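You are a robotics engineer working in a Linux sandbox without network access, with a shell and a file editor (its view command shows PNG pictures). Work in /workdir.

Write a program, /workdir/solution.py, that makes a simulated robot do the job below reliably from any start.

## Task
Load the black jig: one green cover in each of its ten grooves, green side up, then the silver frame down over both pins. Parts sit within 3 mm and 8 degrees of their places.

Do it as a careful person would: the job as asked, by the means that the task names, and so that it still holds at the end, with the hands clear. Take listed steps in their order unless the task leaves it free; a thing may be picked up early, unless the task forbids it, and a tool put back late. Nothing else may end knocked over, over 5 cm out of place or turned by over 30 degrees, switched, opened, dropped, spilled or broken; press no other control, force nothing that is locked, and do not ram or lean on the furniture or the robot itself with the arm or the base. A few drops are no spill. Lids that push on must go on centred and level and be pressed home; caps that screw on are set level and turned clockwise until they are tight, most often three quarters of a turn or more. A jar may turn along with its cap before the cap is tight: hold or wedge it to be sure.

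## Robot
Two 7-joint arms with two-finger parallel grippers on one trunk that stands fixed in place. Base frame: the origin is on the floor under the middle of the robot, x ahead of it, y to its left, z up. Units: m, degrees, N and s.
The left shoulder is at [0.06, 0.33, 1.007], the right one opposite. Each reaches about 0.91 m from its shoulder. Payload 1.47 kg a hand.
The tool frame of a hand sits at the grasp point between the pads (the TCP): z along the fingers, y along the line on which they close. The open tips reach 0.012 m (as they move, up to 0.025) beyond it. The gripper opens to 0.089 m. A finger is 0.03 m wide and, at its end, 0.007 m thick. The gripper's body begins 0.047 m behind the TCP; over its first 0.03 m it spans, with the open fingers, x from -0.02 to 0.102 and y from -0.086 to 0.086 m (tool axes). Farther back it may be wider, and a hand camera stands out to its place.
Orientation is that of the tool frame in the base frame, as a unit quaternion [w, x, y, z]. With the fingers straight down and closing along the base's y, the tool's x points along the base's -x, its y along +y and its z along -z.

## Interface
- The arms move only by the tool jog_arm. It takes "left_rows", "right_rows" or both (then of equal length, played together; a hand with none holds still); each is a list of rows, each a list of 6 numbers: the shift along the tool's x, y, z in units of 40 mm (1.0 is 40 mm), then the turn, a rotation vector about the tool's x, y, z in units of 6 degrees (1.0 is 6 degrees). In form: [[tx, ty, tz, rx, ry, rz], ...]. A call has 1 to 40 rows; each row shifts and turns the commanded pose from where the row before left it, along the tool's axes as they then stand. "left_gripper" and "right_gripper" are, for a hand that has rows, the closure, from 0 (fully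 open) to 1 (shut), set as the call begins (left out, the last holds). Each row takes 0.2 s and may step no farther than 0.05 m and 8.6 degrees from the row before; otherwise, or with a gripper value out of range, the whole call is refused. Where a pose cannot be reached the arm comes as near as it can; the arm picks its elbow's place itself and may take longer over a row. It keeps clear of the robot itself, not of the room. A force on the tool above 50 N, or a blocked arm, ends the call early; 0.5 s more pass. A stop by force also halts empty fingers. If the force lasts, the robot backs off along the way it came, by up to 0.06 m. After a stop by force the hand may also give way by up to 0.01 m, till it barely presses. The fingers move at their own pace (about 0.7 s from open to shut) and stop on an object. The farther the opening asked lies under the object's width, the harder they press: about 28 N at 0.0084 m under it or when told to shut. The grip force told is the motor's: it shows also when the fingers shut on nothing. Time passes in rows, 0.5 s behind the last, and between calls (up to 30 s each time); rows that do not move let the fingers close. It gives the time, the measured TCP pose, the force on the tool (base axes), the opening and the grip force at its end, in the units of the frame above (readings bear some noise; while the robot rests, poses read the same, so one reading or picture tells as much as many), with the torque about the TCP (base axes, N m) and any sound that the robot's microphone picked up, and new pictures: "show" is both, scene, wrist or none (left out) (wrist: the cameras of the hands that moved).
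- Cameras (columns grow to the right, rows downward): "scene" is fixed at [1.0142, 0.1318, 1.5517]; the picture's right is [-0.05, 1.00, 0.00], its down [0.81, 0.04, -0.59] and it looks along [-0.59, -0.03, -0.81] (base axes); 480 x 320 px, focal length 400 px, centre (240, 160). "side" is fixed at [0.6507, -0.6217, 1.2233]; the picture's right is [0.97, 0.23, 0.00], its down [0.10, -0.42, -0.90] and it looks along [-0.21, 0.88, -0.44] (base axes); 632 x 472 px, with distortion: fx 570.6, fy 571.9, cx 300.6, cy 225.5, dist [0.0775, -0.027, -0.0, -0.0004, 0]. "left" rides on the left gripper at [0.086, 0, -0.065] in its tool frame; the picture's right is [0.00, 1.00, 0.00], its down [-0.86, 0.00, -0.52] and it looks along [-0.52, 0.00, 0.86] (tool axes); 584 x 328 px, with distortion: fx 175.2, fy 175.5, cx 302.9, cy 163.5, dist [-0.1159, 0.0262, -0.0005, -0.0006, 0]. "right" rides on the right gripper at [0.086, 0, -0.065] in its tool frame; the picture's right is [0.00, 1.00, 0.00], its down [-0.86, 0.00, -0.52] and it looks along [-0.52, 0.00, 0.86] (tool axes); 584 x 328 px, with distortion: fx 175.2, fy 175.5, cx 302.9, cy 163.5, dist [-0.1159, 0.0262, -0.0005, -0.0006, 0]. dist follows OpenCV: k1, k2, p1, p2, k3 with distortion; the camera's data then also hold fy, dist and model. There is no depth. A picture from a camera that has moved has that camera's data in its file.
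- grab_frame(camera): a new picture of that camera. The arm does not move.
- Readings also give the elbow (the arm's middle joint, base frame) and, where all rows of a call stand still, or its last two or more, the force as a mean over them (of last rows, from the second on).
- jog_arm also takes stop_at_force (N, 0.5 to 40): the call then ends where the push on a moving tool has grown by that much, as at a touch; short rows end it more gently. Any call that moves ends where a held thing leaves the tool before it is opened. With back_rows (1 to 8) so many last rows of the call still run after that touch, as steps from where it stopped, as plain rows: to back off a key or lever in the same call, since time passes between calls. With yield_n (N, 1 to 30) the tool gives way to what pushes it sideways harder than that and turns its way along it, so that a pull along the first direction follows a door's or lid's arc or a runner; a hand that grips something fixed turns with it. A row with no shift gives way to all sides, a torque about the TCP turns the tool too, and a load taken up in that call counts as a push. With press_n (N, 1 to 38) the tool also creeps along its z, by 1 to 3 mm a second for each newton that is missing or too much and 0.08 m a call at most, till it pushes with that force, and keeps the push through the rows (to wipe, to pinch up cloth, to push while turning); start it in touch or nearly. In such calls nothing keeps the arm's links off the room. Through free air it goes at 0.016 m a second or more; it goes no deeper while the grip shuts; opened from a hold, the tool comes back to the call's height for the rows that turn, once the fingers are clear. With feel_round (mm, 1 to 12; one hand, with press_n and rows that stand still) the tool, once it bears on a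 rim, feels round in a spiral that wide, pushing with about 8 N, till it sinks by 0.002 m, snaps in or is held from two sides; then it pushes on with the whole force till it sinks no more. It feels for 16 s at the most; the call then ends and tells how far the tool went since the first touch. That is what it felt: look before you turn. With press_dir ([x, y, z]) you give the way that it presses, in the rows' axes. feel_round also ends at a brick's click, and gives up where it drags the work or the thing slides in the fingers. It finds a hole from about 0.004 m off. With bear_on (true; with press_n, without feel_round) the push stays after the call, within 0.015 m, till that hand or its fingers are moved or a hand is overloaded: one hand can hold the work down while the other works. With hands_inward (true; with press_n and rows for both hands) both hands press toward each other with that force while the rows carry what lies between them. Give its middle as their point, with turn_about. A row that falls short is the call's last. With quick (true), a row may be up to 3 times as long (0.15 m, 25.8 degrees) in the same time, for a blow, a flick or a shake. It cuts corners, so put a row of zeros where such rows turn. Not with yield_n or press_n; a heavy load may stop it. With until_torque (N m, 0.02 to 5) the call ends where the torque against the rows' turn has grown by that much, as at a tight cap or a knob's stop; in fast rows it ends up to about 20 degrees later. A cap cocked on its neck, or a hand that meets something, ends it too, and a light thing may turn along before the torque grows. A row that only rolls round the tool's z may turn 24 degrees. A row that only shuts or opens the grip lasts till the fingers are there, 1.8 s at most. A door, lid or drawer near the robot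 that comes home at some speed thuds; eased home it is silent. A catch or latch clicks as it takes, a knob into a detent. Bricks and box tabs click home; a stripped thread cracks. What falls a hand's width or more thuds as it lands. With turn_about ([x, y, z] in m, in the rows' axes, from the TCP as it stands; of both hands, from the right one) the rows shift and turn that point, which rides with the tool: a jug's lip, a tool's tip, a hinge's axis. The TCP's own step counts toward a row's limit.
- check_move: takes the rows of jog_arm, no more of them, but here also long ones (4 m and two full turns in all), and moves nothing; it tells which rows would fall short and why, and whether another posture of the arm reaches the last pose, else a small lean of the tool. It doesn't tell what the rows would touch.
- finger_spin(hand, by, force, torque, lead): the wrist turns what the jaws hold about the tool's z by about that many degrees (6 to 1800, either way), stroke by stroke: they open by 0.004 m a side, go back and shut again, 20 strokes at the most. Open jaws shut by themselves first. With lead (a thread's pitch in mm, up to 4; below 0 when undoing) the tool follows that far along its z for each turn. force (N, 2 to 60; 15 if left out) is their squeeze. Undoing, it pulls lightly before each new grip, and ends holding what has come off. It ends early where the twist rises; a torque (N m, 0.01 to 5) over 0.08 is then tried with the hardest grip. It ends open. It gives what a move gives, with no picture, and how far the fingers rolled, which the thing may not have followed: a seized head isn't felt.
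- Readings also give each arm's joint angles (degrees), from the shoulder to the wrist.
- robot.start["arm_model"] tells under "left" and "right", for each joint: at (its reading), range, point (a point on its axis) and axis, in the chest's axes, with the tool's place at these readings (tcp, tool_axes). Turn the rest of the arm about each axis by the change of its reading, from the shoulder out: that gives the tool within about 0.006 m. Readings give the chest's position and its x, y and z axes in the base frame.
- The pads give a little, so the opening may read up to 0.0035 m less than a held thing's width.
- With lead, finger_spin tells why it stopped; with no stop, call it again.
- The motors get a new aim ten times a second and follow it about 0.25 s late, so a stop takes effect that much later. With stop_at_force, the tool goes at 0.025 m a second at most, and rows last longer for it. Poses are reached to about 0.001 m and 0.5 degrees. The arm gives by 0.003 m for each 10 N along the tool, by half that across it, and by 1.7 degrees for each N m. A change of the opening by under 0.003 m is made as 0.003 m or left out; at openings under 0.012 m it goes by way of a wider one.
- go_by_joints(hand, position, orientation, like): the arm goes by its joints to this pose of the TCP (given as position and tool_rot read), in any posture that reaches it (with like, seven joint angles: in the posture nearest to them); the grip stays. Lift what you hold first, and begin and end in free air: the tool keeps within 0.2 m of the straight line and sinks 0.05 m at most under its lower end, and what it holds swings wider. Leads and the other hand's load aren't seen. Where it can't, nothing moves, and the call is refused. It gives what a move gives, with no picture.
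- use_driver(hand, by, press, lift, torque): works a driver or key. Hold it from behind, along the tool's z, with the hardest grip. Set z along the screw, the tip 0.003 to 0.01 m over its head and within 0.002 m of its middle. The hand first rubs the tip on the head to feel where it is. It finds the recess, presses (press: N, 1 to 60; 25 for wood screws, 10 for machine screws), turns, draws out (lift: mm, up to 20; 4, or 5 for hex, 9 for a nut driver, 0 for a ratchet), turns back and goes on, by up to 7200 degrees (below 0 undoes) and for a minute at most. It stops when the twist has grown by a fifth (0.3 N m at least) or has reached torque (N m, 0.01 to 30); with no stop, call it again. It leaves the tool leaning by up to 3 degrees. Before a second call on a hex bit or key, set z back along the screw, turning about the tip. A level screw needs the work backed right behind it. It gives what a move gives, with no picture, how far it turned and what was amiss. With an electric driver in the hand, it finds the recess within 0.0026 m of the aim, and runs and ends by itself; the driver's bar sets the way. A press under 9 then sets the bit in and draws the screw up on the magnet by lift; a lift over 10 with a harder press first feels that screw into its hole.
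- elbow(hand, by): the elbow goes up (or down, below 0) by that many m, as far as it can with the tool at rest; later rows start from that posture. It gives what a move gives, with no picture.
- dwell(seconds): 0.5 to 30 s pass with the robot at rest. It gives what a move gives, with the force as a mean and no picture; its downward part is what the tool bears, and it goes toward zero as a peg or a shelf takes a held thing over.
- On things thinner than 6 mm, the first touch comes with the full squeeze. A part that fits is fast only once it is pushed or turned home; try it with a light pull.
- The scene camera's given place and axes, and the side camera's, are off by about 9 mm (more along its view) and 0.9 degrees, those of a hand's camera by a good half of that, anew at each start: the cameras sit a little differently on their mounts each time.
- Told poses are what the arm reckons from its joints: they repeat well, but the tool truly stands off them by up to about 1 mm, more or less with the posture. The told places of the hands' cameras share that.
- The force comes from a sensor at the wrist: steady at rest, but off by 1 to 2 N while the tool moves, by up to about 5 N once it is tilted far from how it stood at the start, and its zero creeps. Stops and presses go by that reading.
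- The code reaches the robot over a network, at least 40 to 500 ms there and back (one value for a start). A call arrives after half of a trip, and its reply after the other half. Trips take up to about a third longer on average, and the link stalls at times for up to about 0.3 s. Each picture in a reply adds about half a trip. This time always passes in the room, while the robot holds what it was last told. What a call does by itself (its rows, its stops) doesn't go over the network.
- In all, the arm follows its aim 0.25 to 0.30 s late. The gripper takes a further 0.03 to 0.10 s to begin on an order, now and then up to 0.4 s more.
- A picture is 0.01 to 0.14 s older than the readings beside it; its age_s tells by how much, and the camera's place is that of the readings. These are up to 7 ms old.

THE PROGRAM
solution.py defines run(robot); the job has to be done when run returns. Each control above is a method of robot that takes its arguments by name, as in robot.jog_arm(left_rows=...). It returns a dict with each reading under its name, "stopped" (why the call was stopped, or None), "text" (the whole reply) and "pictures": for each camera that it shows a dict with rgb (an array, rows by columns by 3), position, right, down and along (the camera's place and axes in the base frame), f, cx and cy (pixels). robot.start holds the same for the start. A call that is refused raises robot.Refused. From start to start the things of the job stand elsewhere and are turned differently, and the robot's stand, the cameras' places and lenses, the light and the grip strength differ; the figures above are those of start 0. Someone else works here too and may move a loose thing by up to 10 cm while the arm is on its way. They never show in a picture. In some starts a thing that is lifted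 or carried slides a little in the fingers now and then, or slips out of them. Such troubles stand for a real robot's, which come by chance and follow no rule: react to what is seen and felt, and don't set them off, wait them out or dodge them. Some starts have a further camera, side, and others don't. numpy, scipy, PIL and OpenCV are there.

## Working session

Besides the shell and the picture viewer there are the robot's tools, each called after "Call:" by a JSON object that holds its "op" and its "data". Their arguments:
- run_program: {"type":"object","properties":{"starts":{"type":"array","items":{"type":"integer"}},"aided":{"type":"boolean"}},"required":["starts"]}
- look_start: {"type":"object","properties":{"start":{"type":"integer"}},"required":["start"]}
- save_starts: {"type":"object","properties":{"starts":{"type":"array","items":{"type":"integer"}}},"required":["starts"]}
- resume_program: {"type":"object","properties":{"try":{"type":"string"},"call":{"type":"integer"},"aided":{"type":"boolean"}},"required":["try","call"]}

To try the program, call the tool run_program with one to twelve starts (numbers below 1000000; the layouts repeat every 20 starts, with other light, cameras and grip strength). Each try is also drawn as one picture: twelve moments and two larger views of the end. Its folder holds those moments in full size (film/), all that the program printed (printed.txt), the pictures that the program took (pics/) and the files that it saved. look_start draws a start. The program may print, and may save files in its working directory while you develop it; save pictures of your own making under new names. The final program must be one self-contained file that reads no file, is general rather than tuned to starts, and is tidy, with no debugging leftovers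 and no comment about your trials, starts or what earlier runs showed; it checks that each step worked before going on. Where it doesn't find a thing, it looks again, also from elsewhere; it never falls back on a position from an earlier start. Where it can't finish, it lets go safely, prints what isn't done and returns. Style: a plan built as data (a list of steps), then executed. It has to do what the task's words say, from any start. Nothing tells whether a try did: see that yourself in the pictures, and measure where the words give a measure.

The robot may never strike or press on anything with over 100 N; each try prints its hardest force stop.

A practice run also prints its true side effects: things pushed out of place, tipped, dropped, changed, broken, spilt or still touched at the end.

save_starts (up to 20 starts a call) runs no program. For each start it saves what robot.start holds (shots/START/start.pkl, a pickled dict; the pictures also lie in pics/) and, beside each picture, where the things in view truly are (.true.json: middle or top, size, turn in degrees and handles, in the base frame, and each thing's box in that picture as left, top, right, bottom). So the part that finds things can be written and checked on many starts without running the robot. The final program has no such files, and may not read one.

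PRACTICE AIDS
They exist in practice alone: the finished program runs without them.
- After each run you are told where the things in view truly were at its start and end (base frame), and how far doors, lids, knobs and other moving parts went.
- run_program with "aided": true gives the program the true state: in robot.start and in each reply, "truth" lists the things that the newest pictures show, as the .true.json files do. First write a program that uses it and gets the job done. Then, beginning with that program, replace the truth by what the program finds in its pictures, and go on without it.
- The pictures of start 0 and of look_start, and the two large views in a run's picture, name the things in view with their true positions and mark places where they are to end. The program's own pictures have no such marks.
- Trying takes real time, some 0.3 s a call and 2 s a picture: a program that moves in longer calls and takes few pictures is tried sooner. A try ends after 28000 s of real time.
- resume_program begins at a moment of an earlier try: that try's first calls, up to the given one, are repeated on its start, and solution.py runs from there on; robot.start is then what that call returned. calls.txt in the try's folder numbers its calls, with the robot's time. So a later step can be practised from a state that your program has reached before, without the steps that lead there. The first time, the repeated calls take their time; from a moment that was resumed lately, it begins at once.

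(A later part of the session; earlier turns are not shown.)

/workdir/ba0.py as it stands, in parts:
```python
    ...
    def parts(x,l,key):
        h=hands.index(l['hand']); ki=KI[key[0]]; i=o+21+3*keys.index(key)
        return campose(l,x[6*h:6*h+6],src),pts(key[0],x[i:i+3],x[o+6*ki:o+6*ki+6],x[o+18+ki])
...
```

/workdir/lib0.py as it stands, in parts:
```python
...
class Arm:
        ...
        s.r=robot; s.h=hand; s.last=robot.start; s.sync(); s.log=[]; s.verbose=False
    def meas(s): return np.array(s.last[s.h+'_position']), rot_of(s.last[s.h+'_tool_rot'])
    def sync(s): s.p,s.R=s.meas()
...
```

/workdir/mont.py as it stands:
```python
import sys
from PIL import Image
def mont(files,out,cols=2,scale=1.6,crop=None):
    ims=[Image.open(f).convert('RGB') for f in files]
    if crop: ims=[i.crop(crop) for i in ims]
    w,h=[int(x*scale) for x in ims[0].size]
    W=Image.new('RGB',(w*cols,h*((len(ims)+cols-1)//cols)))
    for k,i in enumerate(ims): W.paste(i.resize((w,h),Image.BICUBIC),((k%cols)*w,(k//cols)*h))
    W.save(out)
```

View /workdir/pics/m.png

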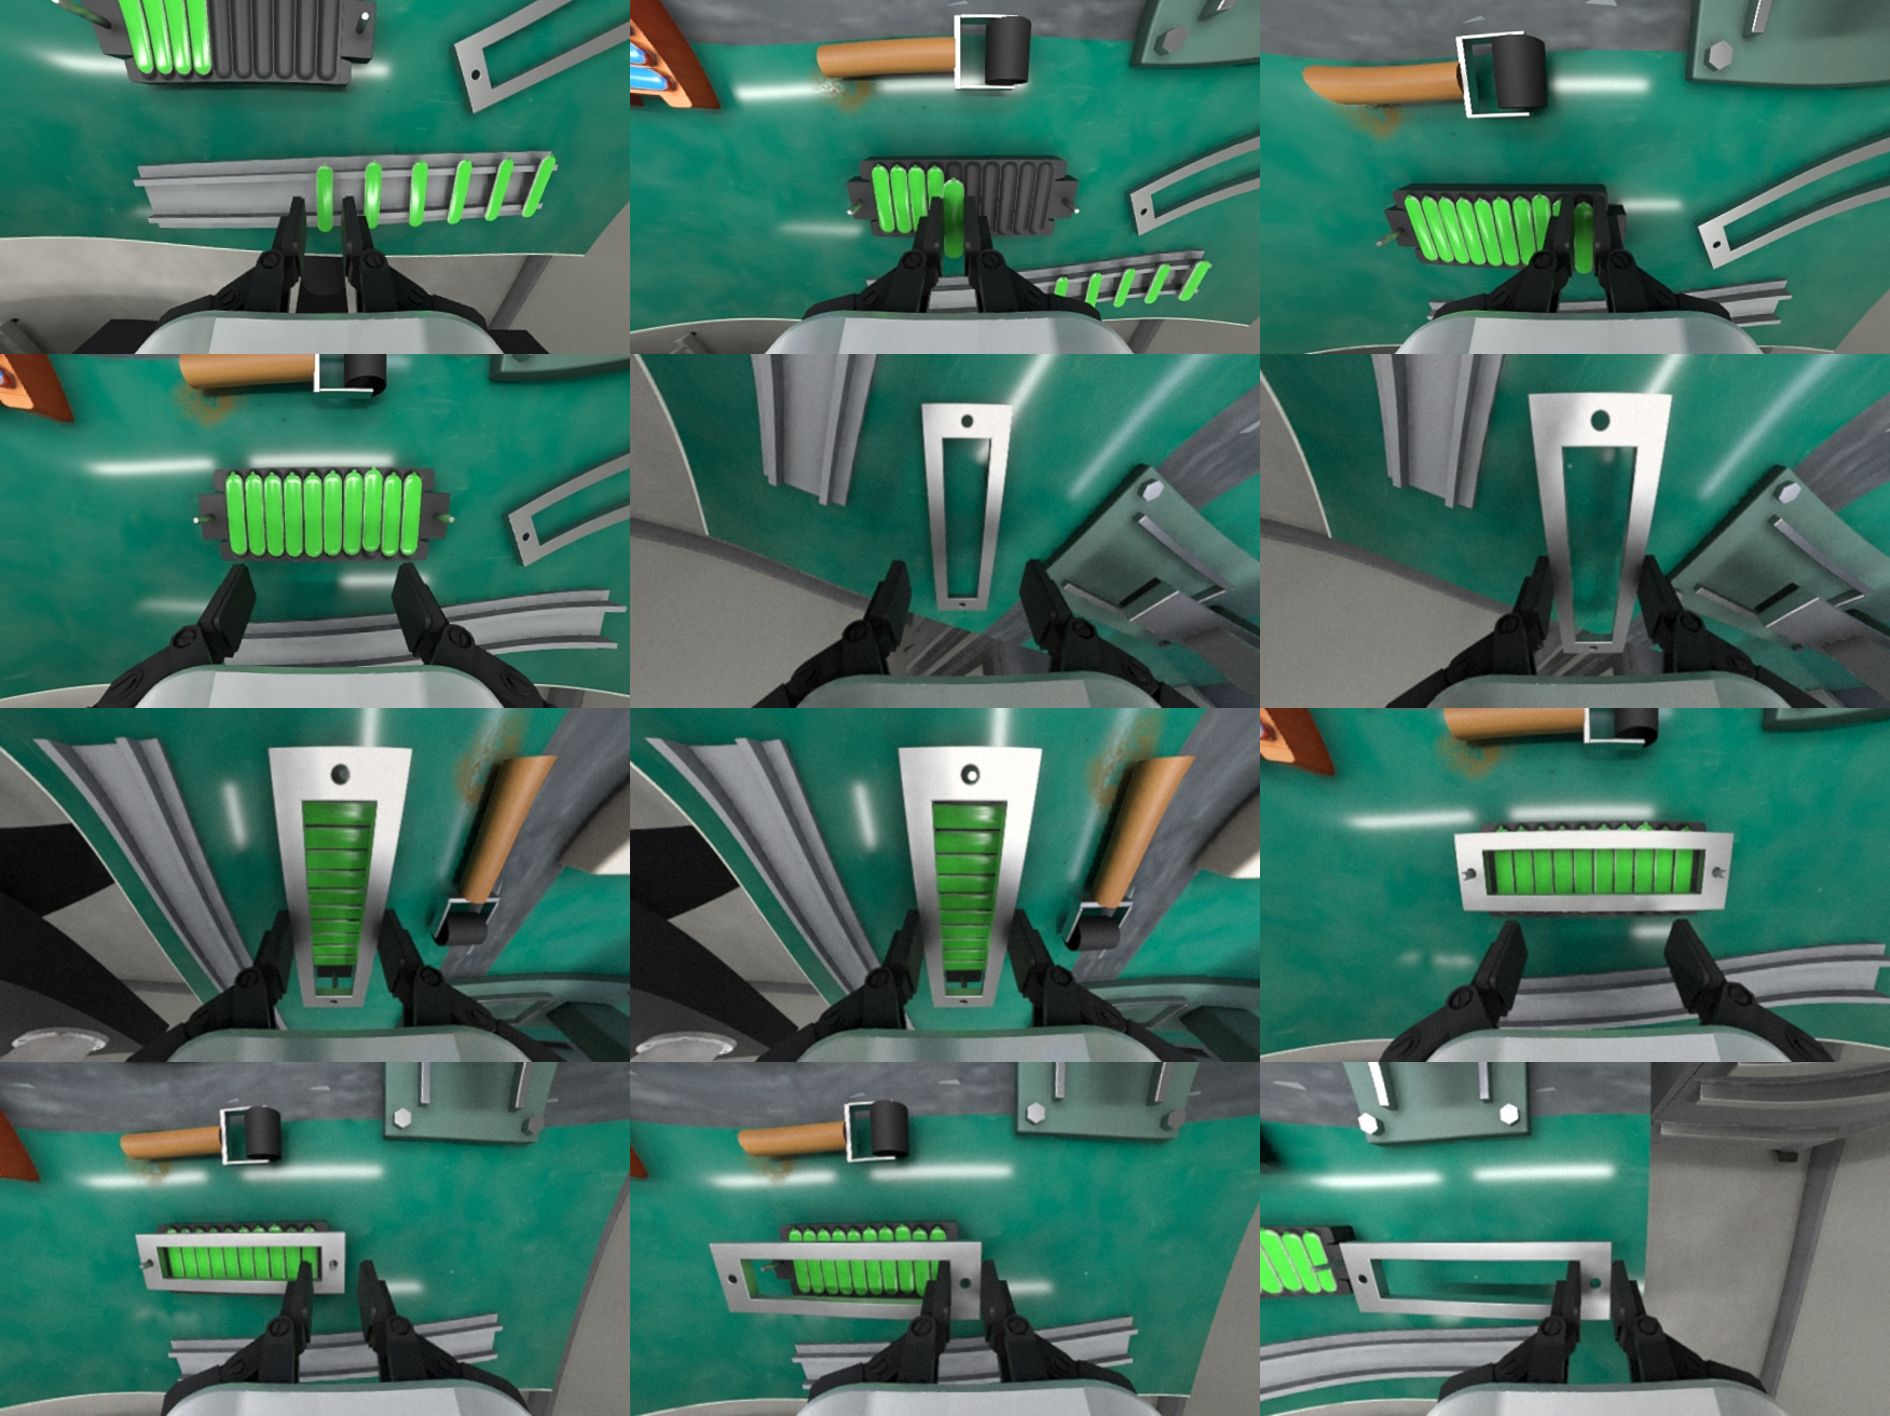

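```bash
mkdir -p /workdir/src; cd /workdir/src; df -h /workdir | tail -1
cat > a_geometry.py <<'E'
"""Load the black jig: a green cover into each of its ten grooves, then the frame over both pins.

Everything is found with the hand cameras, by fitting the outlines of the parts to the pictures.
Poses are 4 x 4 matrices, lengths are in metres and angles in degrees.
"""
import itertools
from collections import namedtuple

import cv2
import numpy as np
from scipy.optimize import linear_sum_assignment
from scipy.spatial.transform import Rotation

MM = 0.001

# Heights. Each hand feels for the bench and then reckons it to be at BENCH.
BENCH = 0.760
RAIL_TOP = BENCH + 12 * MM
JIG_TOP = BENCH + 15 * MM
COVER_SEAT = BENCH + 13 * MM
FRAME_SEAT = BENCH + 18 * MM
PIN_TOP = BENCH + 35 * MM
CLEAR = PIN_TOP + 7 * MM

# The parts. A part's pose is that of the middle of its underside, with x along its length.
GROOVES = 10
GROOVE_PITCH = 14.8 * MM
COVER_LENGTH, COVER_WIDTH, COVER_HEIGHT = 62 * MM, 13.2 * MM, 5 * MM
FRAME_WIDTH, FRAME_HEIGHT, FRAME_END_BAR = 56 * MM, 8 * MM, 20 * MM
PIN_PLACE = 88 * MM

# The robot.
FULL_OPENING = 0.0888
FINGER_HALF_WIDTH = 15 * MM
WRIST_BEHIND, WRIST_ASIDE = 0.247, 0.076
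EASY_STRETCH, FULL_STRETCH = 0.620, 0.641
WRIST_TURN = 140


class Trouble(Exception):
    """A step did not work out."""


# ---------------------------------------------------------------- geometry

def rigid(shift=(0, 0, 0), turn=(0, 0, 0)):
    pose = np.eye(4)
    pose[:3, :3] = Rotation.from_rotvec(turn, degrees=True).as_matrix()
    pose[:3, 3] = shift
    return pose


def level(x, y, z, yaw):
    return rigid((x, y, z), (0, 0, yaw))


def inverse(pose):
    return np.linalg.inv(pose)


def moved(pose, points):
    return np.asarray(points, float) @ pose[:3, :3].T + pose[:3, 3]


def shifted(pose, shift):
    return rigid(shift) @ pose


def at_height(pose, z):
    return shifted(pose, (0, 0, z - pose[2, 3]))


def heading(pose):
    """The direction that the pose's x has, or had before a lean about its y."""
    side = pose[:2, 1] * np.sign(pose[2, 2])
    return np.degrees(np.arctan2(-side[0], side[1]))


def wrapped(angle, period=360):
    return (angle + period / 2) % period - period / 2


def tilt(pose):
    return np.degrees(np.arccos(min(1.0, abs(pose[2, 2]))))


def gap(first, second):
    """Distance and angle between two poses."""
    step = inverse(first) @ second
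    return np.linalg.norm(step[:3, 3]), np.degrees(Rotation.from_matrix(step[:3, :3]).magnitude())


def both_ways(pose):
    return [pose, pose @ rigid(turn=(0, 0, 180))]


def turned_like(pose, other):
    return max(both_ways(pose), key=lambda way: way[:3, 0] @ other[:3, 0])


def box(xs, ys, zs):
    return np.array(list(itertools.product(xs, ys, zs)), float)


def tip_reach(opening):
    """How far the fingertips stand beyond the TCP: the fingers swing on links."""
    link = 55 * MM
    return 25.5 * MM - link + np.sqrt(link ** 2 - (opening / 2 - 9 * MM) ** 2)


def tips_at(x, y, z, yaw, lean, opening):
    """The tool pose with the lower corner of the fingertips at a point. A lean raises the camera."""
    corner = level(x, y, z, yaw) @ rigid(turn=(180, 0, 0)) @ rigid(turn=(0, lean, 0))
    return corner @ rigid((FINGER_HALF_WIDTH, 0, -tip_reach(opening)))


def tip_corners(opening):
    outer = opening / 2 + 7 * MM
    return box((-FINGER_HALF_WIDTH, FINGER_HALF_WIDTH), (-outer, outer), (tip_reach(opening),))


def groove_pose(jig, number):
    return jig @ level((number - (GROOVES - 1) / 2) * GROOVE_PITCH, 0, COVER_SEAT - BENCH, 90)


E
cat > b_vision.py <<'E'
# ---------------------------------------------------------------- the parts' looks

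def edge(start, end, spacing=2.5):
    """Samples (x, y, normal x, normal y) along an edge given in mm; the part lies to its left."""
    start, end = np.array(start, float), np.array(end, float)
    length = np.linalg.norm(end - start)
    count = max(2, round(length / spacing))
    along = (np.arange(count)[:, None] + 0.5) / count
    dx, dy = (end - start) / length
    return np.c_[(start + along * (end - start)) * MM, np.tile((dy, -dx), (count, 1))]


def arc(centre_x, radius, angles):
    """Samples on a circle about a point of the x axis, in mm; a negative radius makes a hole."""
    normals = np.c_[np.cos(np.radians(angles)), np.sin(np.radians(angles))]
    return np.c_[((centre_x, 0) + abs(radius) * normals) * MM, np.sign(radius) * normals]


def mirrored(*quarter):
    return np.vstack([np.vstack(quarter) * (x, y, x, y) for x in (1, -1) for y in (1, -1)])


# outline: edge samples at the given height; contrast: the mix of red, green and blue that falls
# outward across them; slabs: half lengths and half widths that add to (+1) or cut (-1) its plan.
Shape = namedtuple("Shape", "name outline height contrast slabs")

JIG = Shape("jig",
            mirrored(edge((79, 36), (0, 36)), edge((84, 24), (84, 32)),
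                     edge((96, 18), (88, 18)), edge((98, 0), (98, 16), 1.5)),
            JIG_TOP - BENCH, (1.0, -0.6, 0.0), ((84, 36, 1), (98, 18, 1)))
FRAME = Shape("frame",
              mirrored(edge((96, 28), (0, 28)), edge((98, 0), (98, 26)), edge((0, 16), (76, 16)),
                       edge((78, 14), (78, 0)), arc(88, -3.7, range(15, 180, 30))),
              FRAME_HEIGHT, (0.8, -0.6, 0.4), ((98, 28, 1), (78, 16, -1)))
COVER = Shape("cover",
              mirrored(edge((24, 6.3), (0, 6.3)), arc(24.4, 6.2, (22, 36, 50, 70))),
              3.5 * MM, (0.0, 1.0, -1.0), ((31, 6.5, 1),))


def bench_coloured(rgb):
    red, green, blue = np.moveaxis(rgb + 4.0, -1, 0)
    return np.clip((0.82 - red / green) / 0.2, 0, 1) * (1 - cover_coloured(rgb))


def cover_coloured(rgb):
    red, green, blue = np.moveaxis(rgb + 4.0, -1, 0)
    return (np.clip((0.66 - blue / green) / 0.16, 0, 1) * np.clip((0.85 - red / green) / 0.15, 0, 1)
            * np.clip((red / green - 0.12) / 0.08, 0, 1) * (green > 30))


# ---------------------------------------------------------------- pictures

class Lens:
    """A hand camera: its lens and its pose in the tool frame."""

    def __init__(self, picture, tool):
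        self.focal = np.array([picture["f"], picture.get("fy", picture["f"])])
        self.centre = np.array([picture["cx"], picture["cy"]])
        self.distortion = picture.get("dist", (0, 0, 0, 0, 0))
        axes = np.array([picture["right"], picture["down"], picture["along"]]).T
        camera = rigid(picture["position"], Rotation.from_matrix(axes).as_rotvec(degrees=True))
        self.mount = inverse(tool) @ camera

    def project(self, points):
        """Pixels of points given in the tool frame."""
        local = moved(inverse(self.mount), points)
        depth = np.maximum(local[..., 2], np.hypot(local[..., 0], local[..., 1]) / 3 + 1e-6)
        x, y = local[..., 0] / depth, local[..., 1] / depth
        k1, k2, p1, p2, k3 = self.distortion
        r2 = x * x + y * y
        scale = 1 + r2 * (k1 + r2 * (k2 + r2 * k3))
        bent = np.stack([x * scale + 2 * p1 * x * y + p2 * (r2 + 2 * x * x),
                         y * scale + p1 * (r2 + 2 * y * y) + 2 * p2 * x * y], -1)
        return self.centre + self.focal * bent


class View:
    """One picture of a hand camera, with the tool pose that it was taken from."""

    def __init__(self, rgb, lens, tool, opening):
        self.rgb = np.asarray(rgb, np.float32)
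        self.lens, self.tool, self.opening = lens, tool, opening
        self.hidden = np.zeros(self.rgb.shape[:2], np.uint8)
        self.hide_gripper()

    @property
    def eye(self):
        return (self.tool @ self.lens.mount)[:3, 3]

    def hide(self, corners, hidden=None):
        """Mark what a convex body (corners in the tool frame) hides."""
        outline = np.array([a + (b - a) * t for a, b in itertools.combinations(corners, 2)
                            for t in np.linspace(0, 1, 5)])
        hull = cv2.convexHull(np.round(self.lens.project(outline)).astype(np.int32))
        cv2.fillConvexPoly(self.hidden if hidden is None else hidden, hull, 1)

    def hide_gripper(self):
        inner, tip = self.opening / 2 / MM, tip_reach(self.opening) / MM
        pad = box((-16, 16), (inner - 0.5, inner + 9), (tip + 1, tip - 12))
        finger = box((-16, 16), (inner - 0.5, inner + 14), (tip - 12, tip - 42))
        links = np.vstack([box((-18, 18), (inner + 2, inner + 26), (tip - 40, tip - 62)),
                           box((-18, 18), (inner / 2 + 6, inner / 2 + 52), (-66,))])
        for side in (1, -1):
            for body in (pad, finger, links):
                self.hide(body * (MM, side * MM, MM))
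        self.hide(box((-20, 34), (-48, 48), (-52, -70)) * MM)

    def hide_held(self, shape, pose):
        """Mark what a part in the hand hides."""
        half_length, half_width, _ = shape.slabs[0]
        extent = box((-half_length - 3, half_length + 3), (-half_width - 2, half_width + 2),
                     (0, shape.height / MM + 1))
        self.hide(moved(inverse(self.tool) @ pose, extent * MM))

    def project(self, points):
        return self.lens.project(moved(inverse(self.tool), points))

    def shows(self, points, pixels, slant=68):
        """Which points are in the picture, not hidden and not seen too flat."""
        rows, columns = self.hidden.shape
        u, v = np.moveaxis(np.round(pixels).astype(int), -1, 0)
        inside = (u > 2) & (u < columns - 3) & (v > 2) & (v < rows - 3)
        free = self.hidden[np.clip(v, 0, rows - 1), np.clip(u, 0, columns - 1)] == 0
        sight = self.eye - points
        steep = np.hypot(sight[..., 0], sight[..., 1]) < np.tan(np.radians(slant)) * sight[..., 2]
        return inside & free & steep

    def sample(self, pixels, picture=None):
        pixels = pixels.astype(np.float32)
        return cv2.remap(self.rgb if picture is None else picture, pixels[..., 0], pixels[..., 1],
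                         cv2.INTER_CUBIC, borderMode=cv2.BORDER_REPLICATE).clip(
                             0 if picture is None else -1e3, 1e3)


class Plan:
    """Pictures laid onto a level plane: rows run along the plane's y, columns along its x."""

    def __init__(self, views, origin, half_x, half_y, cell):
        self.origin, self.cell = origin, cell
        self.xs = np.arange(-half_x, half_x + cell / 2, cell)
        self.ys = np.arange(-half_y, half_y + cell / 2, cell)
        grid = np.stack(np.broadcast_arrays(self.xs, self.ys[:, None], 0.0), -1)
        points = moved(origin, grid)
        self.rgb = np.zeros(grid.shape, np.float32)
        self.bench = np.zeros(grid.shape[:2], np.float32)
        nearest = np.full(grid.shape[:2], np.inf)
        for view in views:
            pixels = view.project(points)
            shown, rgb = view.shows(points, pixels, 62), view.sample(pixels)
            self.bench = np.maximum(self.bench, shown * bench_coloured(rgb))
            distance = np.where(shown, np.linalg.norm(points - view.eye, axis=-1), np.inf)
            self.rgb[distance < nearest] = rgb[distance < nearest]
            nearest = np.minimum(nearest, distance)
        self.seen = np.isfinite(nearest)
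        self.cover = cover_coloured(self.rgb) * self.seen

    def pose_at(self, column, row, yaw, z):
        x, y = self.xs[0] + column * self.cell, self.ys[0] + row * self.cell
        return at_height(self.origin @ level(x, y, 0, yaw), z)

    def cells_of(self, points):
        local = moved(inverse(self.origin), points)
        return (local[..., :2] - (self.xs[0], self.ys[0])) / self.cell

    def footprint(self, shape, pose, margin=0.0):
        grid = np.stack(np.broadcast_arrays(self.xs, self.ys[:, None], 0.0), -1)
        x, y, _ = np.moveaxis(moved(inverse(pose) @ self.origin, grid), -1, 0)
        return slab_mask(shape, x, y, margin)


def slab_mask(shape, x, y, margin=0.0):
    mask = np.zeros(np.broadcast(x, y).shape, bool)
    for half_length, half_width, sign in shape.slabs:
        grown = sign * margin
        mask[(abs(x) <= half_length * MM + grown) & (abs(y) <= half_width * MM + grown)] = sign > 0
    return mask


def matches(plan, shape, filled, yaws, count, z):
    """The best places for a shape on a plan; filled is high where the shape could lie."""
    signal = ((2 * filled - 1) * plan.seen).astype(np.float32)
    rim = min(12, shape.slabs[0][1]) * MM
    reach = round((shape.slabs[-1][0] if shape is JIG else shape.slabs[0][0]) * MM / plan.cell
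                  + 2 * rim / plan.cell)
    steps = np.arange(-reach, reach + 1) * plan.cell
    best, best_yaw = np.full(signal.shape, -np.inf), np.zeros(signal.shape)
    for yaw in yaws:
        cos, sin = np.cos(np.radians(yaw)), np.sin(np.radians(yaw))
        x, y = cos * steps + sin * steps[:, None], cos * steps[:, None] - sin * steps
        inside = slab_mask(shape, x, y)
        around = slab_mask(shape, x, y, rim) & ~inside
        ends = around & (abs(x) > 0.8 * shape.slabs[0][0] * MM)
        kernel = inside / inside.sum() - 0.7 * around / around.sum() - 0.3 * ends / ends.sum()
        score = cv2.filter2D(signal, -1, kernel.astype(np.float32), borderType=cv2.BORDER_CONSTANT)
        best_yaw[score > best] = yaw
        best = np.maximum(best, score)
    found = []
    for _ in range(count):
        row, column = np.unravel_index(np.argmax(best), best.shape)
        found.append((best[row, column] / 2, plan.pose_at(column, row, best_yaw[row, column], z)))
        cv2.circle(best, (int(column), int(row)), round(0.02 / plan.cell), -np.inf, -1)
    return found


# ---------------------------------------------------------------- fitting outlines

# Outline points of a part, the pixels where their edges were found, and the edges' normals.
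Edges = namedtuple("Edges", "view points pixels normals looked_for")

# How far a fit may go from its guess: shifts in mm and turns in degrees, in the part's axes.
LYING = (30, 30, 0.01, 0.01, 0.01, 20)
LYING_ANY_HEIGHT = (30, 30, 10, 0.01, 0.01, 20)
ANYHOW = (10, 10, 5, 6, 6, 6)


def find_edges(view, shape, pose, radius):
    """Look for the outline of a part within so many pixels of where its pose puts it."""
    count = len(shape.outline)
    points = np.c_[shape.outline[:, :2], np.full(count, shape.height)]
    tangents = np.c_[-shape.outline[:, 3], shape.outline[:, 2], np.zeros(count)]
    world = moved(pose, points)
    pixels = view.project(world)
    run = view.project(moved(pose, points + 0.1 * MM * tangents)) - pixels
    normals = np.c_[-run[:, 1], run[:, 0]] / (np.linalg.norm(run, axis=1, keepdims=True) + 1e-12)
    shown = view.shows(world, pixels)
    if not shown.any():
        return Edges(view, points[shown], pixels[shown], normals[shown], 0)
    points, pixels, normals = points[shown], pixels[shown], normals[shown]
    steps = np.arange(-radius - 1, radius + 1.01, 0.25)
    profile = view.sample(pixels[:, None] + steps[:, None] * normals[:, None]) @ shape.contrast
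    fall, steps = profile[:, :-6] - profile[:, 6:], steps[3:-3]
    peak = np.argmax(fall * np.exp(-0.5 * (steps / radius) ** 2), axis=1)
    index = np.clip(peak, 1, len(steps) - 2)
    before, top, after = (fall[np.arange(len(peak)), index + k] for k in (-1, 0, 1))
    offset = steps[index] + 0.125 * (before - after) / np.minimum(before - 2 * top + after, -1e-6)
    good = (top > 7) & (top >= before) & (top >= after)
    found = pixels + offset[:, None] * normals
    return Edges(view, points[good], found[good], normals[good], len(points))


def edge_errors(edges, pose):
    """Misfits in pixels, and their slopes for a twist of the part and one of the camera."""
    view = edges.view
    world = moved(pose, edges.points)
    pixels = view.project(world)
    errors = np.sum((pixels - edges.pixels) * edges.normals, axis=1)
    slopes = np.stack([np.sum((view.project(world + axis * 1e-5) - pixels) * edges.normals, axis=1)
                       for axis in np.eye(3)], axis=1) / 1e-5

    def twist_slopes(frame):
        local = slopes @ frame[:3, :3]
        return np.c_[local * MM, np.radians(np.cross(moved(inverse(frame), world), local))]

    return errors, twist_slopes(pose), -twist_slopes(view.tool @ view.lens.mount)


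def twisted(pose, twist):
    return pose @ rigid(twist[:3] * MM, twist[3:])


def twist_between(first, second):
    step = inverse(first) @ second
    return np.r_[step[:3, 3] / MM, Rotation.from_matrix(step[:3, :3]).as_rotvec(degrees=True)]


def robust_step(errors, slopes, so_far, freedom, scale):
    """One step of least squares that gives little weight to stray edges."""
    weights = 1 / (1 + (errors / scale) ** 2)
    stiffness = 1 / np.square(freedom)
    return -np.linalg.solve(slopes.T @ (weights[:, None] * slopes) + np.diag(stiffness),
                            slopes.T @ (weights * errors) + stiffness * so_far)


def support_of(sightings, pose):
    """The share of the visible outline that has an edge right where the pose puts it."""
    hits = sum(np.sum(abs(edge_errors(edges, pose)[0]) < 0.8) for edges in sightings)
    return hits / max(1, sum(edges.looked_for for edges in sightings))


Fit = namedtuple("Fit", "pose support shown")


def fit(views, shape, guess, freedom=LYING, radius=6):
    """The pose near a guess at which a part's outline lies on the edges in the pictures."""
    pose = guess
    for reach in [r for r in (14, 10, 7) if r < radius] + [radius, 4, 3, 2, 2]:
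        sightings = [find_edges(view, shape, pose, min(reach, radius)) for view in views]
        for _ in range(3):
            terms = [edge_errors(edges, pose) for edges in sightings]
            errors, slopes = (np.concatenate([term[k] for term in terms]) for k in (0, 1))
            pose = twisted(pose, robust_step(errors, slopes, twist_between(guess, pose), freedom,
                                             0.25 * min(reach, radius)))
    shown = max(edges.looked_for for edges in sightings) / len(shape.outline)
    return Fit(pose, support_of(sightings, pose), shown)


def is_sure(found, support=0.55, shown=0.3):
    return found is not None and found.support >= support and found.shown >= shown


def search(views, shape, around, half_size, cell=2 * MM, yaws=range(0, 180, 3), z=BENCH):
    """Find the jig or the frame anywhere near a place. Returns a Fit, or None."""
    plan = Plan(views, at_height(around, z + shape.height), *half_size, cell)
    best = None
    for score, guess in matches(plan, shape, 1 - plan.bench, yaws, 4, z):
        if score < 0.3:
            break
        for view in sorted(views, key=lambda view: np.linalg.norm(view.eye - guess[:3, 3])):
            found = fit([view], shape, guess, LYING_ANY_HEIGHT)
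            plausible = abs(found.pose[2, 3] - z) < 16 * MM and is_sure(found, 0.6, 0.6)
            if plausible and (best is None or found.support * found.shown > best.support * best.shown):
                best = found
    return best


def calibrate_mount(lens, tracks):
    """Solve for the camera's pose on the tool from parts seen from several sides.

    tracks holds (shape, [(view, pose fitted in that view alone), ...]) for each part.
    Returns the parts' poses and the worst support that one of the views gives them.
    """
    told = lens.mount
    sightings = [[find_edges(view, shape, pose, 2) for view, pose in seen] for shape, seen in tracks]
    guesses = [at_height(seen[0][1], BENCH) for _, seen in tracks]
    poses = list(guesses)
    freedom = np.r_[(8, 8, 8, 1, 1, 1), np.tile(LYING, len(tracks))]
    for scale in (8, 4, 2, 1, 0.5, 0.5, 0.5):
        errors, slopes = [], []
        for number, group in enumerate(sightings):
            for edges in group:
                error, by_part, by_camera = edge_errors(edges, poses[number])
                row = np.zeros((len(error), len(freedom)))
                row[:, :6], row[:, 6 * number + 6:6 * number + 12] = by_camera, by_part
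                errors.append(error)
                slopes.append(row)
        so_far = np.concatenate([twist_between(*pair) for pair in zip([told] + guesses, [lens.mount] + poses)])
        steps = robust_step(np.concatenate(errors), np.vstack(slopes), so_far, freedom, scale).reshape(-1, 6)
        lens.mount = twisted(lens.mount, steps[0])
        poses = [twisted(pose, step) for pose, step in zip(poses, steps[1:])]
    misfit = max(np.median(abs(edge_errors(edges, pose)[0]))
                 for group, pose in zip(sightings, poses) for edges in group)
    return poses, misfit


E
cd /workdir; cat > t_vis.py <<'E'
exec(open('src/a_geometry.py').read()+open('src/b_vision.py').read())
import pickle,json,time,sys
from PIL import Image
def tool_of(d,h):
    q=d[h+'_tool_rot']; T=np.eye(4); T[:3,:3]=Rotation.from_quat([q[1],q[2],q[3],q[0]]).as_matrix(); T[:3,3]=d[h+'_position']; return T
if __name__=='__main__':
  for s in range(20):
    d=pickle.load(open(f'shots/{s}/start.pkl','rb'))
    tr={t['name']:t for c in d['pictures'] for t in json.load(open(f'shots/{s}/pics/000_{c}.true.json'))['things']}
    vs=[View(d['pictures'][h]['rgb'],Lens(d['pictures'][h],tool_of(d,h)),tool_of(d,h),0.0888) for h in('left','right')]
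    out=f'{s}'
    for sh,n in((JIG,'black grooved jig'),(FRAME,'hold-down frame')):
        t0=time.time(); f=search(vs,sh,level(0.66,0.03,0,0),(0.3,0.52))
        out+=f' | {sh.name} '+('None' if f is None else f"{np.round((f.pose[:3,3]-[*tr[n]['centre'][:2],BENCH])*1e3)} {wrapped(heading(f.pose)-tr[n]['yaw'],180):.1f} s{f.support:.2f} v{f.shown:.2f} {time.time()-t0:.1f}s")
    print(out)
E
python3 t_vis.py
python3 - <<'E'
exec(open('t_vis.py').read().split("if __name__")[0])
from mont import mont
log=pickle.load(open('runs/006_start2/log.pkl','rb'))
fs=[]
for i in (16,17,40,42,47,49):
    l=log[i]; T=np.eye(4);T[:3,:3]=l['R'];T[:3,3]=l['p']
    e={'left':([0.16,3.17,-6.15],[0.06,0.18,0.38]),'right':([0.59,-4.65,-4.13],[-0.02,-0.14,0.55])}[l['hand']]
    ln=Lens(l['pic'],T); M=np.array([[0,1,0],[-0.856,0,-0.517],[-0.517,0,0.856]]).T
    ln.mount=rigid(np.array([86,0,-65])*MM+np.array(e[0])*MM,e[1])@rigid(turn=Rotation.from_matrix(M).as_rotvec(degrees=True))
    v=View(l['pic']['rgb'],ln,T,l['w']); im=np.clip(l['pic']['rgb']*1.5,0,255).astype(np.uint8)
    c,_=cv2.findContours(v.hidden,cv2.RETR_LIST,cv2.CHAIN_APPROX_NONE); cv2.drawContours(im,c,-1,(255,0,0),1)
    Image.fromarray(im).save(f'pics/t{i}.png'); fs.append(f'pics/t{i}.png')
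mont(fs,'pics/m.png',3,1.5,(90,150,510,328))
E
```

```text
/dev/vda        252G  1.6G   80G   2% /
0 | jig [-17.   2.  10.] -0.2 s0.81 v0.79 1.1s | frame None
1 | jig [ 3. -4.  1.] -0.3 s0.78 v1.00 0.9s | frame [ 3.  1. -2.] -0.7 s0.85 v1.00 0.8s
2 | jig [-9.  2.  6.] 0.2 s0.86 v1.00 0.9s | frame [-2.  4. -2.] 0.1 s0.85 v1.00 0.8s
3 | jig [-12.   0.   9.] -0.7 s0.83 v0.83 0.8s | frame None
4 | jig [ 0.  1. -0.] 0.5 s0.79 v0.85 0.8s | frame [-6. -4.  9.] -0.1 s0.78 v1.00 0.8s
5 | jig [-6. -8.  6.] 2.3 s0.80 v0.98 0.8s | frame [ 1.  1. -5.] -0.3 s0.83 v1.00 0.8s
6 | jig [-9.  2.  2.] 1.0 s0.81 v1.00 1.0s | frame [-4. -3.  5.] 1.1 s0.88 v1.00 1.0s
7 | jig [ 0.  1. -2.] 0.0 s0.85 v0.83 1.0s | frame [ 2.  1. -5.] -0.0 s0.85 v0.97 1.0s
8 | jig [-5.  2.  4.] 0.6 s0.78 v1.00 0.9s | frame [-4.  4.  4.] 0.8 s0.86 v1.00 0.8s
9 | jig [-10.  -1.  15.] -1.0 s0.71 v1.00 0.8s | frame [-3. -5. -1.] -0.2 s0.86 v1.00 0.9s
10 | jig [-2. -1. -5.] -0.5 s0.82 v1.00 0.9s | frame [-6. -1.  2.] 0.0 s0.89 v1.00 0.9s
11 | jig [-7. -2. -9.] 0.8 s0.83 v1.00 0.9s | frame [ 0. -1.  1.] -0.2 s0.76 v1.00 1.0s
12 | jig [-11.   4.  -0.] 0.3 s0.85 v1.00 0.9s | frame [-9. -5.  5.] 0.1 s0.89 v1.00 1.0s
13 | jig [-15.  -7.  13.] -0.2 s0.68 v1.00 1.0s | frame [-6. -2.  5.] -0.4 s0.90 v0.99 1.0s
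14 | jig [-152. -143.  -14.] -0.6 s0.74 v1.00 1.0s | frame [ 5. -4. -6.] -0.3 s0.86 v1.00 0.8s
15 | jig [-1. -7.  2.] -1.0 s0.76 v1.00 0.8s | frame [-1. -3. -3.] -1.1 s0.85 v1.00 0.8s
16 | jig [-5.  7.  5.] -0.0 s0.86 v1.00 0.7s | frame [-4.  7.  1.] -0.4 s0.83 v1.00 0.8s
17 | jig [-4.  4. -2.] -0.8 s0.71 v0.99 0.7s | frame [-3.  0.  3.] -0.7 s0.86 v1.00 0.8s
18 | jig None | frame [-8. -6. -0.] -0.8 s0.77 v1.00 1.0s
19 | jig [-6. -4.  0.] -0.3 s0.86 v1.00 0.7s | frame [-4.  9. -5.] 0.8 s0.84 v1.00 0.9s
```

View /workdir/pics/m.png

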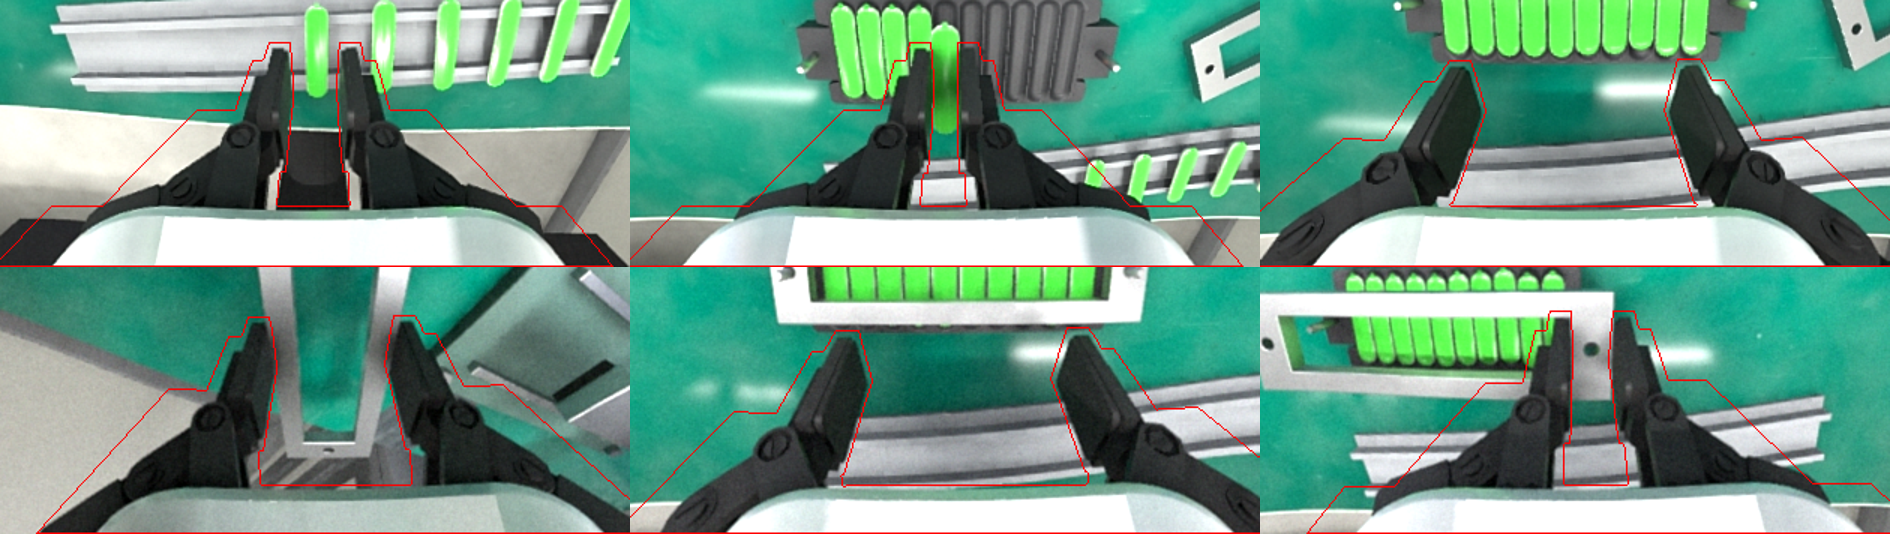

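```bash
cd /workdir; ls; ls src runs; cat src/a_geometry.py
```

```text
ba0.py
body.py
cam0.py
lib0.py
mont.py
pics
runs
shots
solution.py
src
start0
summ.py
t_vis.py
runs:
002_start1
003_start2
004_start2
005_start2
006_start2

src:
a_geometry.py
b_vision.py
"""Load the black jig: a green cover into each of its ten grooves, then the frame over both pins.

Everything is found with the hand cameras, by fitting the outlines of the parts to the pictures.
Poses are 4 x 4 matrices, lengths are in metres and angles in degrees.
"""
import itertools
from collections import namedtuple

import cv2
import numpy as np
from scipy.optimize import linear_sum_assignment
from scipy.spatial.transform import Rotation

MM = 0.001

# Heights. Each hand feels for the bench and then reckons it to be at BENCH.
BENCH = 0.760
RAIL_TOP = BENCH + 12 * MM
JIG_TOP = BENCH + 15 * MM
COVER_SEAT = BENCH + 13 * MM
FRAME_SEAT = BENCH + 18 * MM
PIN_TOP = BENCH + 35 * MM
CLEAR = PIN_TOP + 7 * MM

# The parts. A part's pose is that of the middle of its underside, with x along its length.
GROOVES = 10
GROOVE_PITCH = 14.8 * MM
COVER_LENGTH, COVER_WIDTH, COVER_HEIGHT = 62 * MM, 13.2 * MM, 5 * MM
FRAME_WIDTH, FRAME_HEIGHT, FRAME_END_BAR = 56 * MM, 8 * MM, 20 * MM
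PIN_PLACE = 88 * MM

# The robot.
FULL_OPENING = 0.0888
FINGER_HALF_WIDTH = 15 * MM
WRIST_BEHIND, WRIST_ASIDE = 0.247, 0.076
EASY_STRETCH, FULL_STRETCH = 0.620, 0.641
WRIST_TURN = 140


class Trouble(Exception):
    """A step did not work out."""


# ---------------------------------------------------------------- geometry

def rigid(shift=(0, 0, 0), turn=(0, 0, 0)):
    pose = np.eye(4)
    pose[:3, :3] = Rotation.from_rotvec(turn, degrees=True).as_matrix()
    pose[:3, 3] = shift
    return pose


def level(x, y, z, yaw):
    return rigid((x, y, z), (0, 0, yaw))


def inverse(pose):
    return np.linalg.inv(pose)


def moved(pose, points):
    return np.asarray(points, float) @ pose[:3, :3].T + pose[:3, 3]


def shifted(pose, shift):
    return rigid(shift) @ pose


def at_height(pose, z):
    return shifted(pose, (0, 0, z - pose[2, 3]))


def heading(pose):
    """The direction that the pose's x has, or had before a lean about its y."""
    side = pose[:2, 1] * np.sign(pose[2, 2])
    return np.degrees(np.arctan2(-side[0], side[1]))


def wrapped(angle, period=360):
    return (angle + period / 2) % period - period / 2


def tilt(pose):
    return np.degrees(np.arccos(min(1.0, abs(pose[2, 2]))))


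def gap(first, second):
    """Distance and angle between two poses."""
    step = inverse(first) @ second
    return np.linalg.norm(step[:3, 3]), np.degrees(Rotation.from_matrix(step[:3, :3]).magnitude())


def both_ways(pose):
    return [pose, pose @ rigid(turn=(0, 0, 180))]


def turned_like(pose, other):
    return max(both_ways(pose), key=lambda way: way[:3, 0] @ other[:3, 0])


def box(xs, ys, zs):
    return np.array(list(itertools.product(xs, ys, zs)), float)


def tip_reach(opening):
    """How far the fingertips stand beyond the TCP: the fingers swing on links."""
    link = 55 * MM
    return 25.5 * MM - link + np.sqrt(link ** 2 - (opening / 2 - 9 * MM) ** 2)


def tips_at(x, y, z, yaw, lean, opening):
    """The tool pose with the lower corner of the fingertips at a point. A lean raises the camera."""
    corner = level(x, y, z, yaw) @ rigid(turn=(180, 0, 0)) @ rigid(turn=(0, lean, 0))
    return corner @ rigid((FINGER_HALF_WIDTH, 0, -tip_reach(opening)))


def tip_corners(opening):
    outer = opening / 2 + 7 * MM
    return box((-FINGER_HALF_WIDTH, FINGER_HALF_WIDTH), (-outer, outer), (tip_reach(opening),))


def groove_pose(jig, number):
    return jig @ level((number - (GROOVES - 1) / 2) * GROOVE_PITCH, 0, COVER_SEAT - BENCH, 90)
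```

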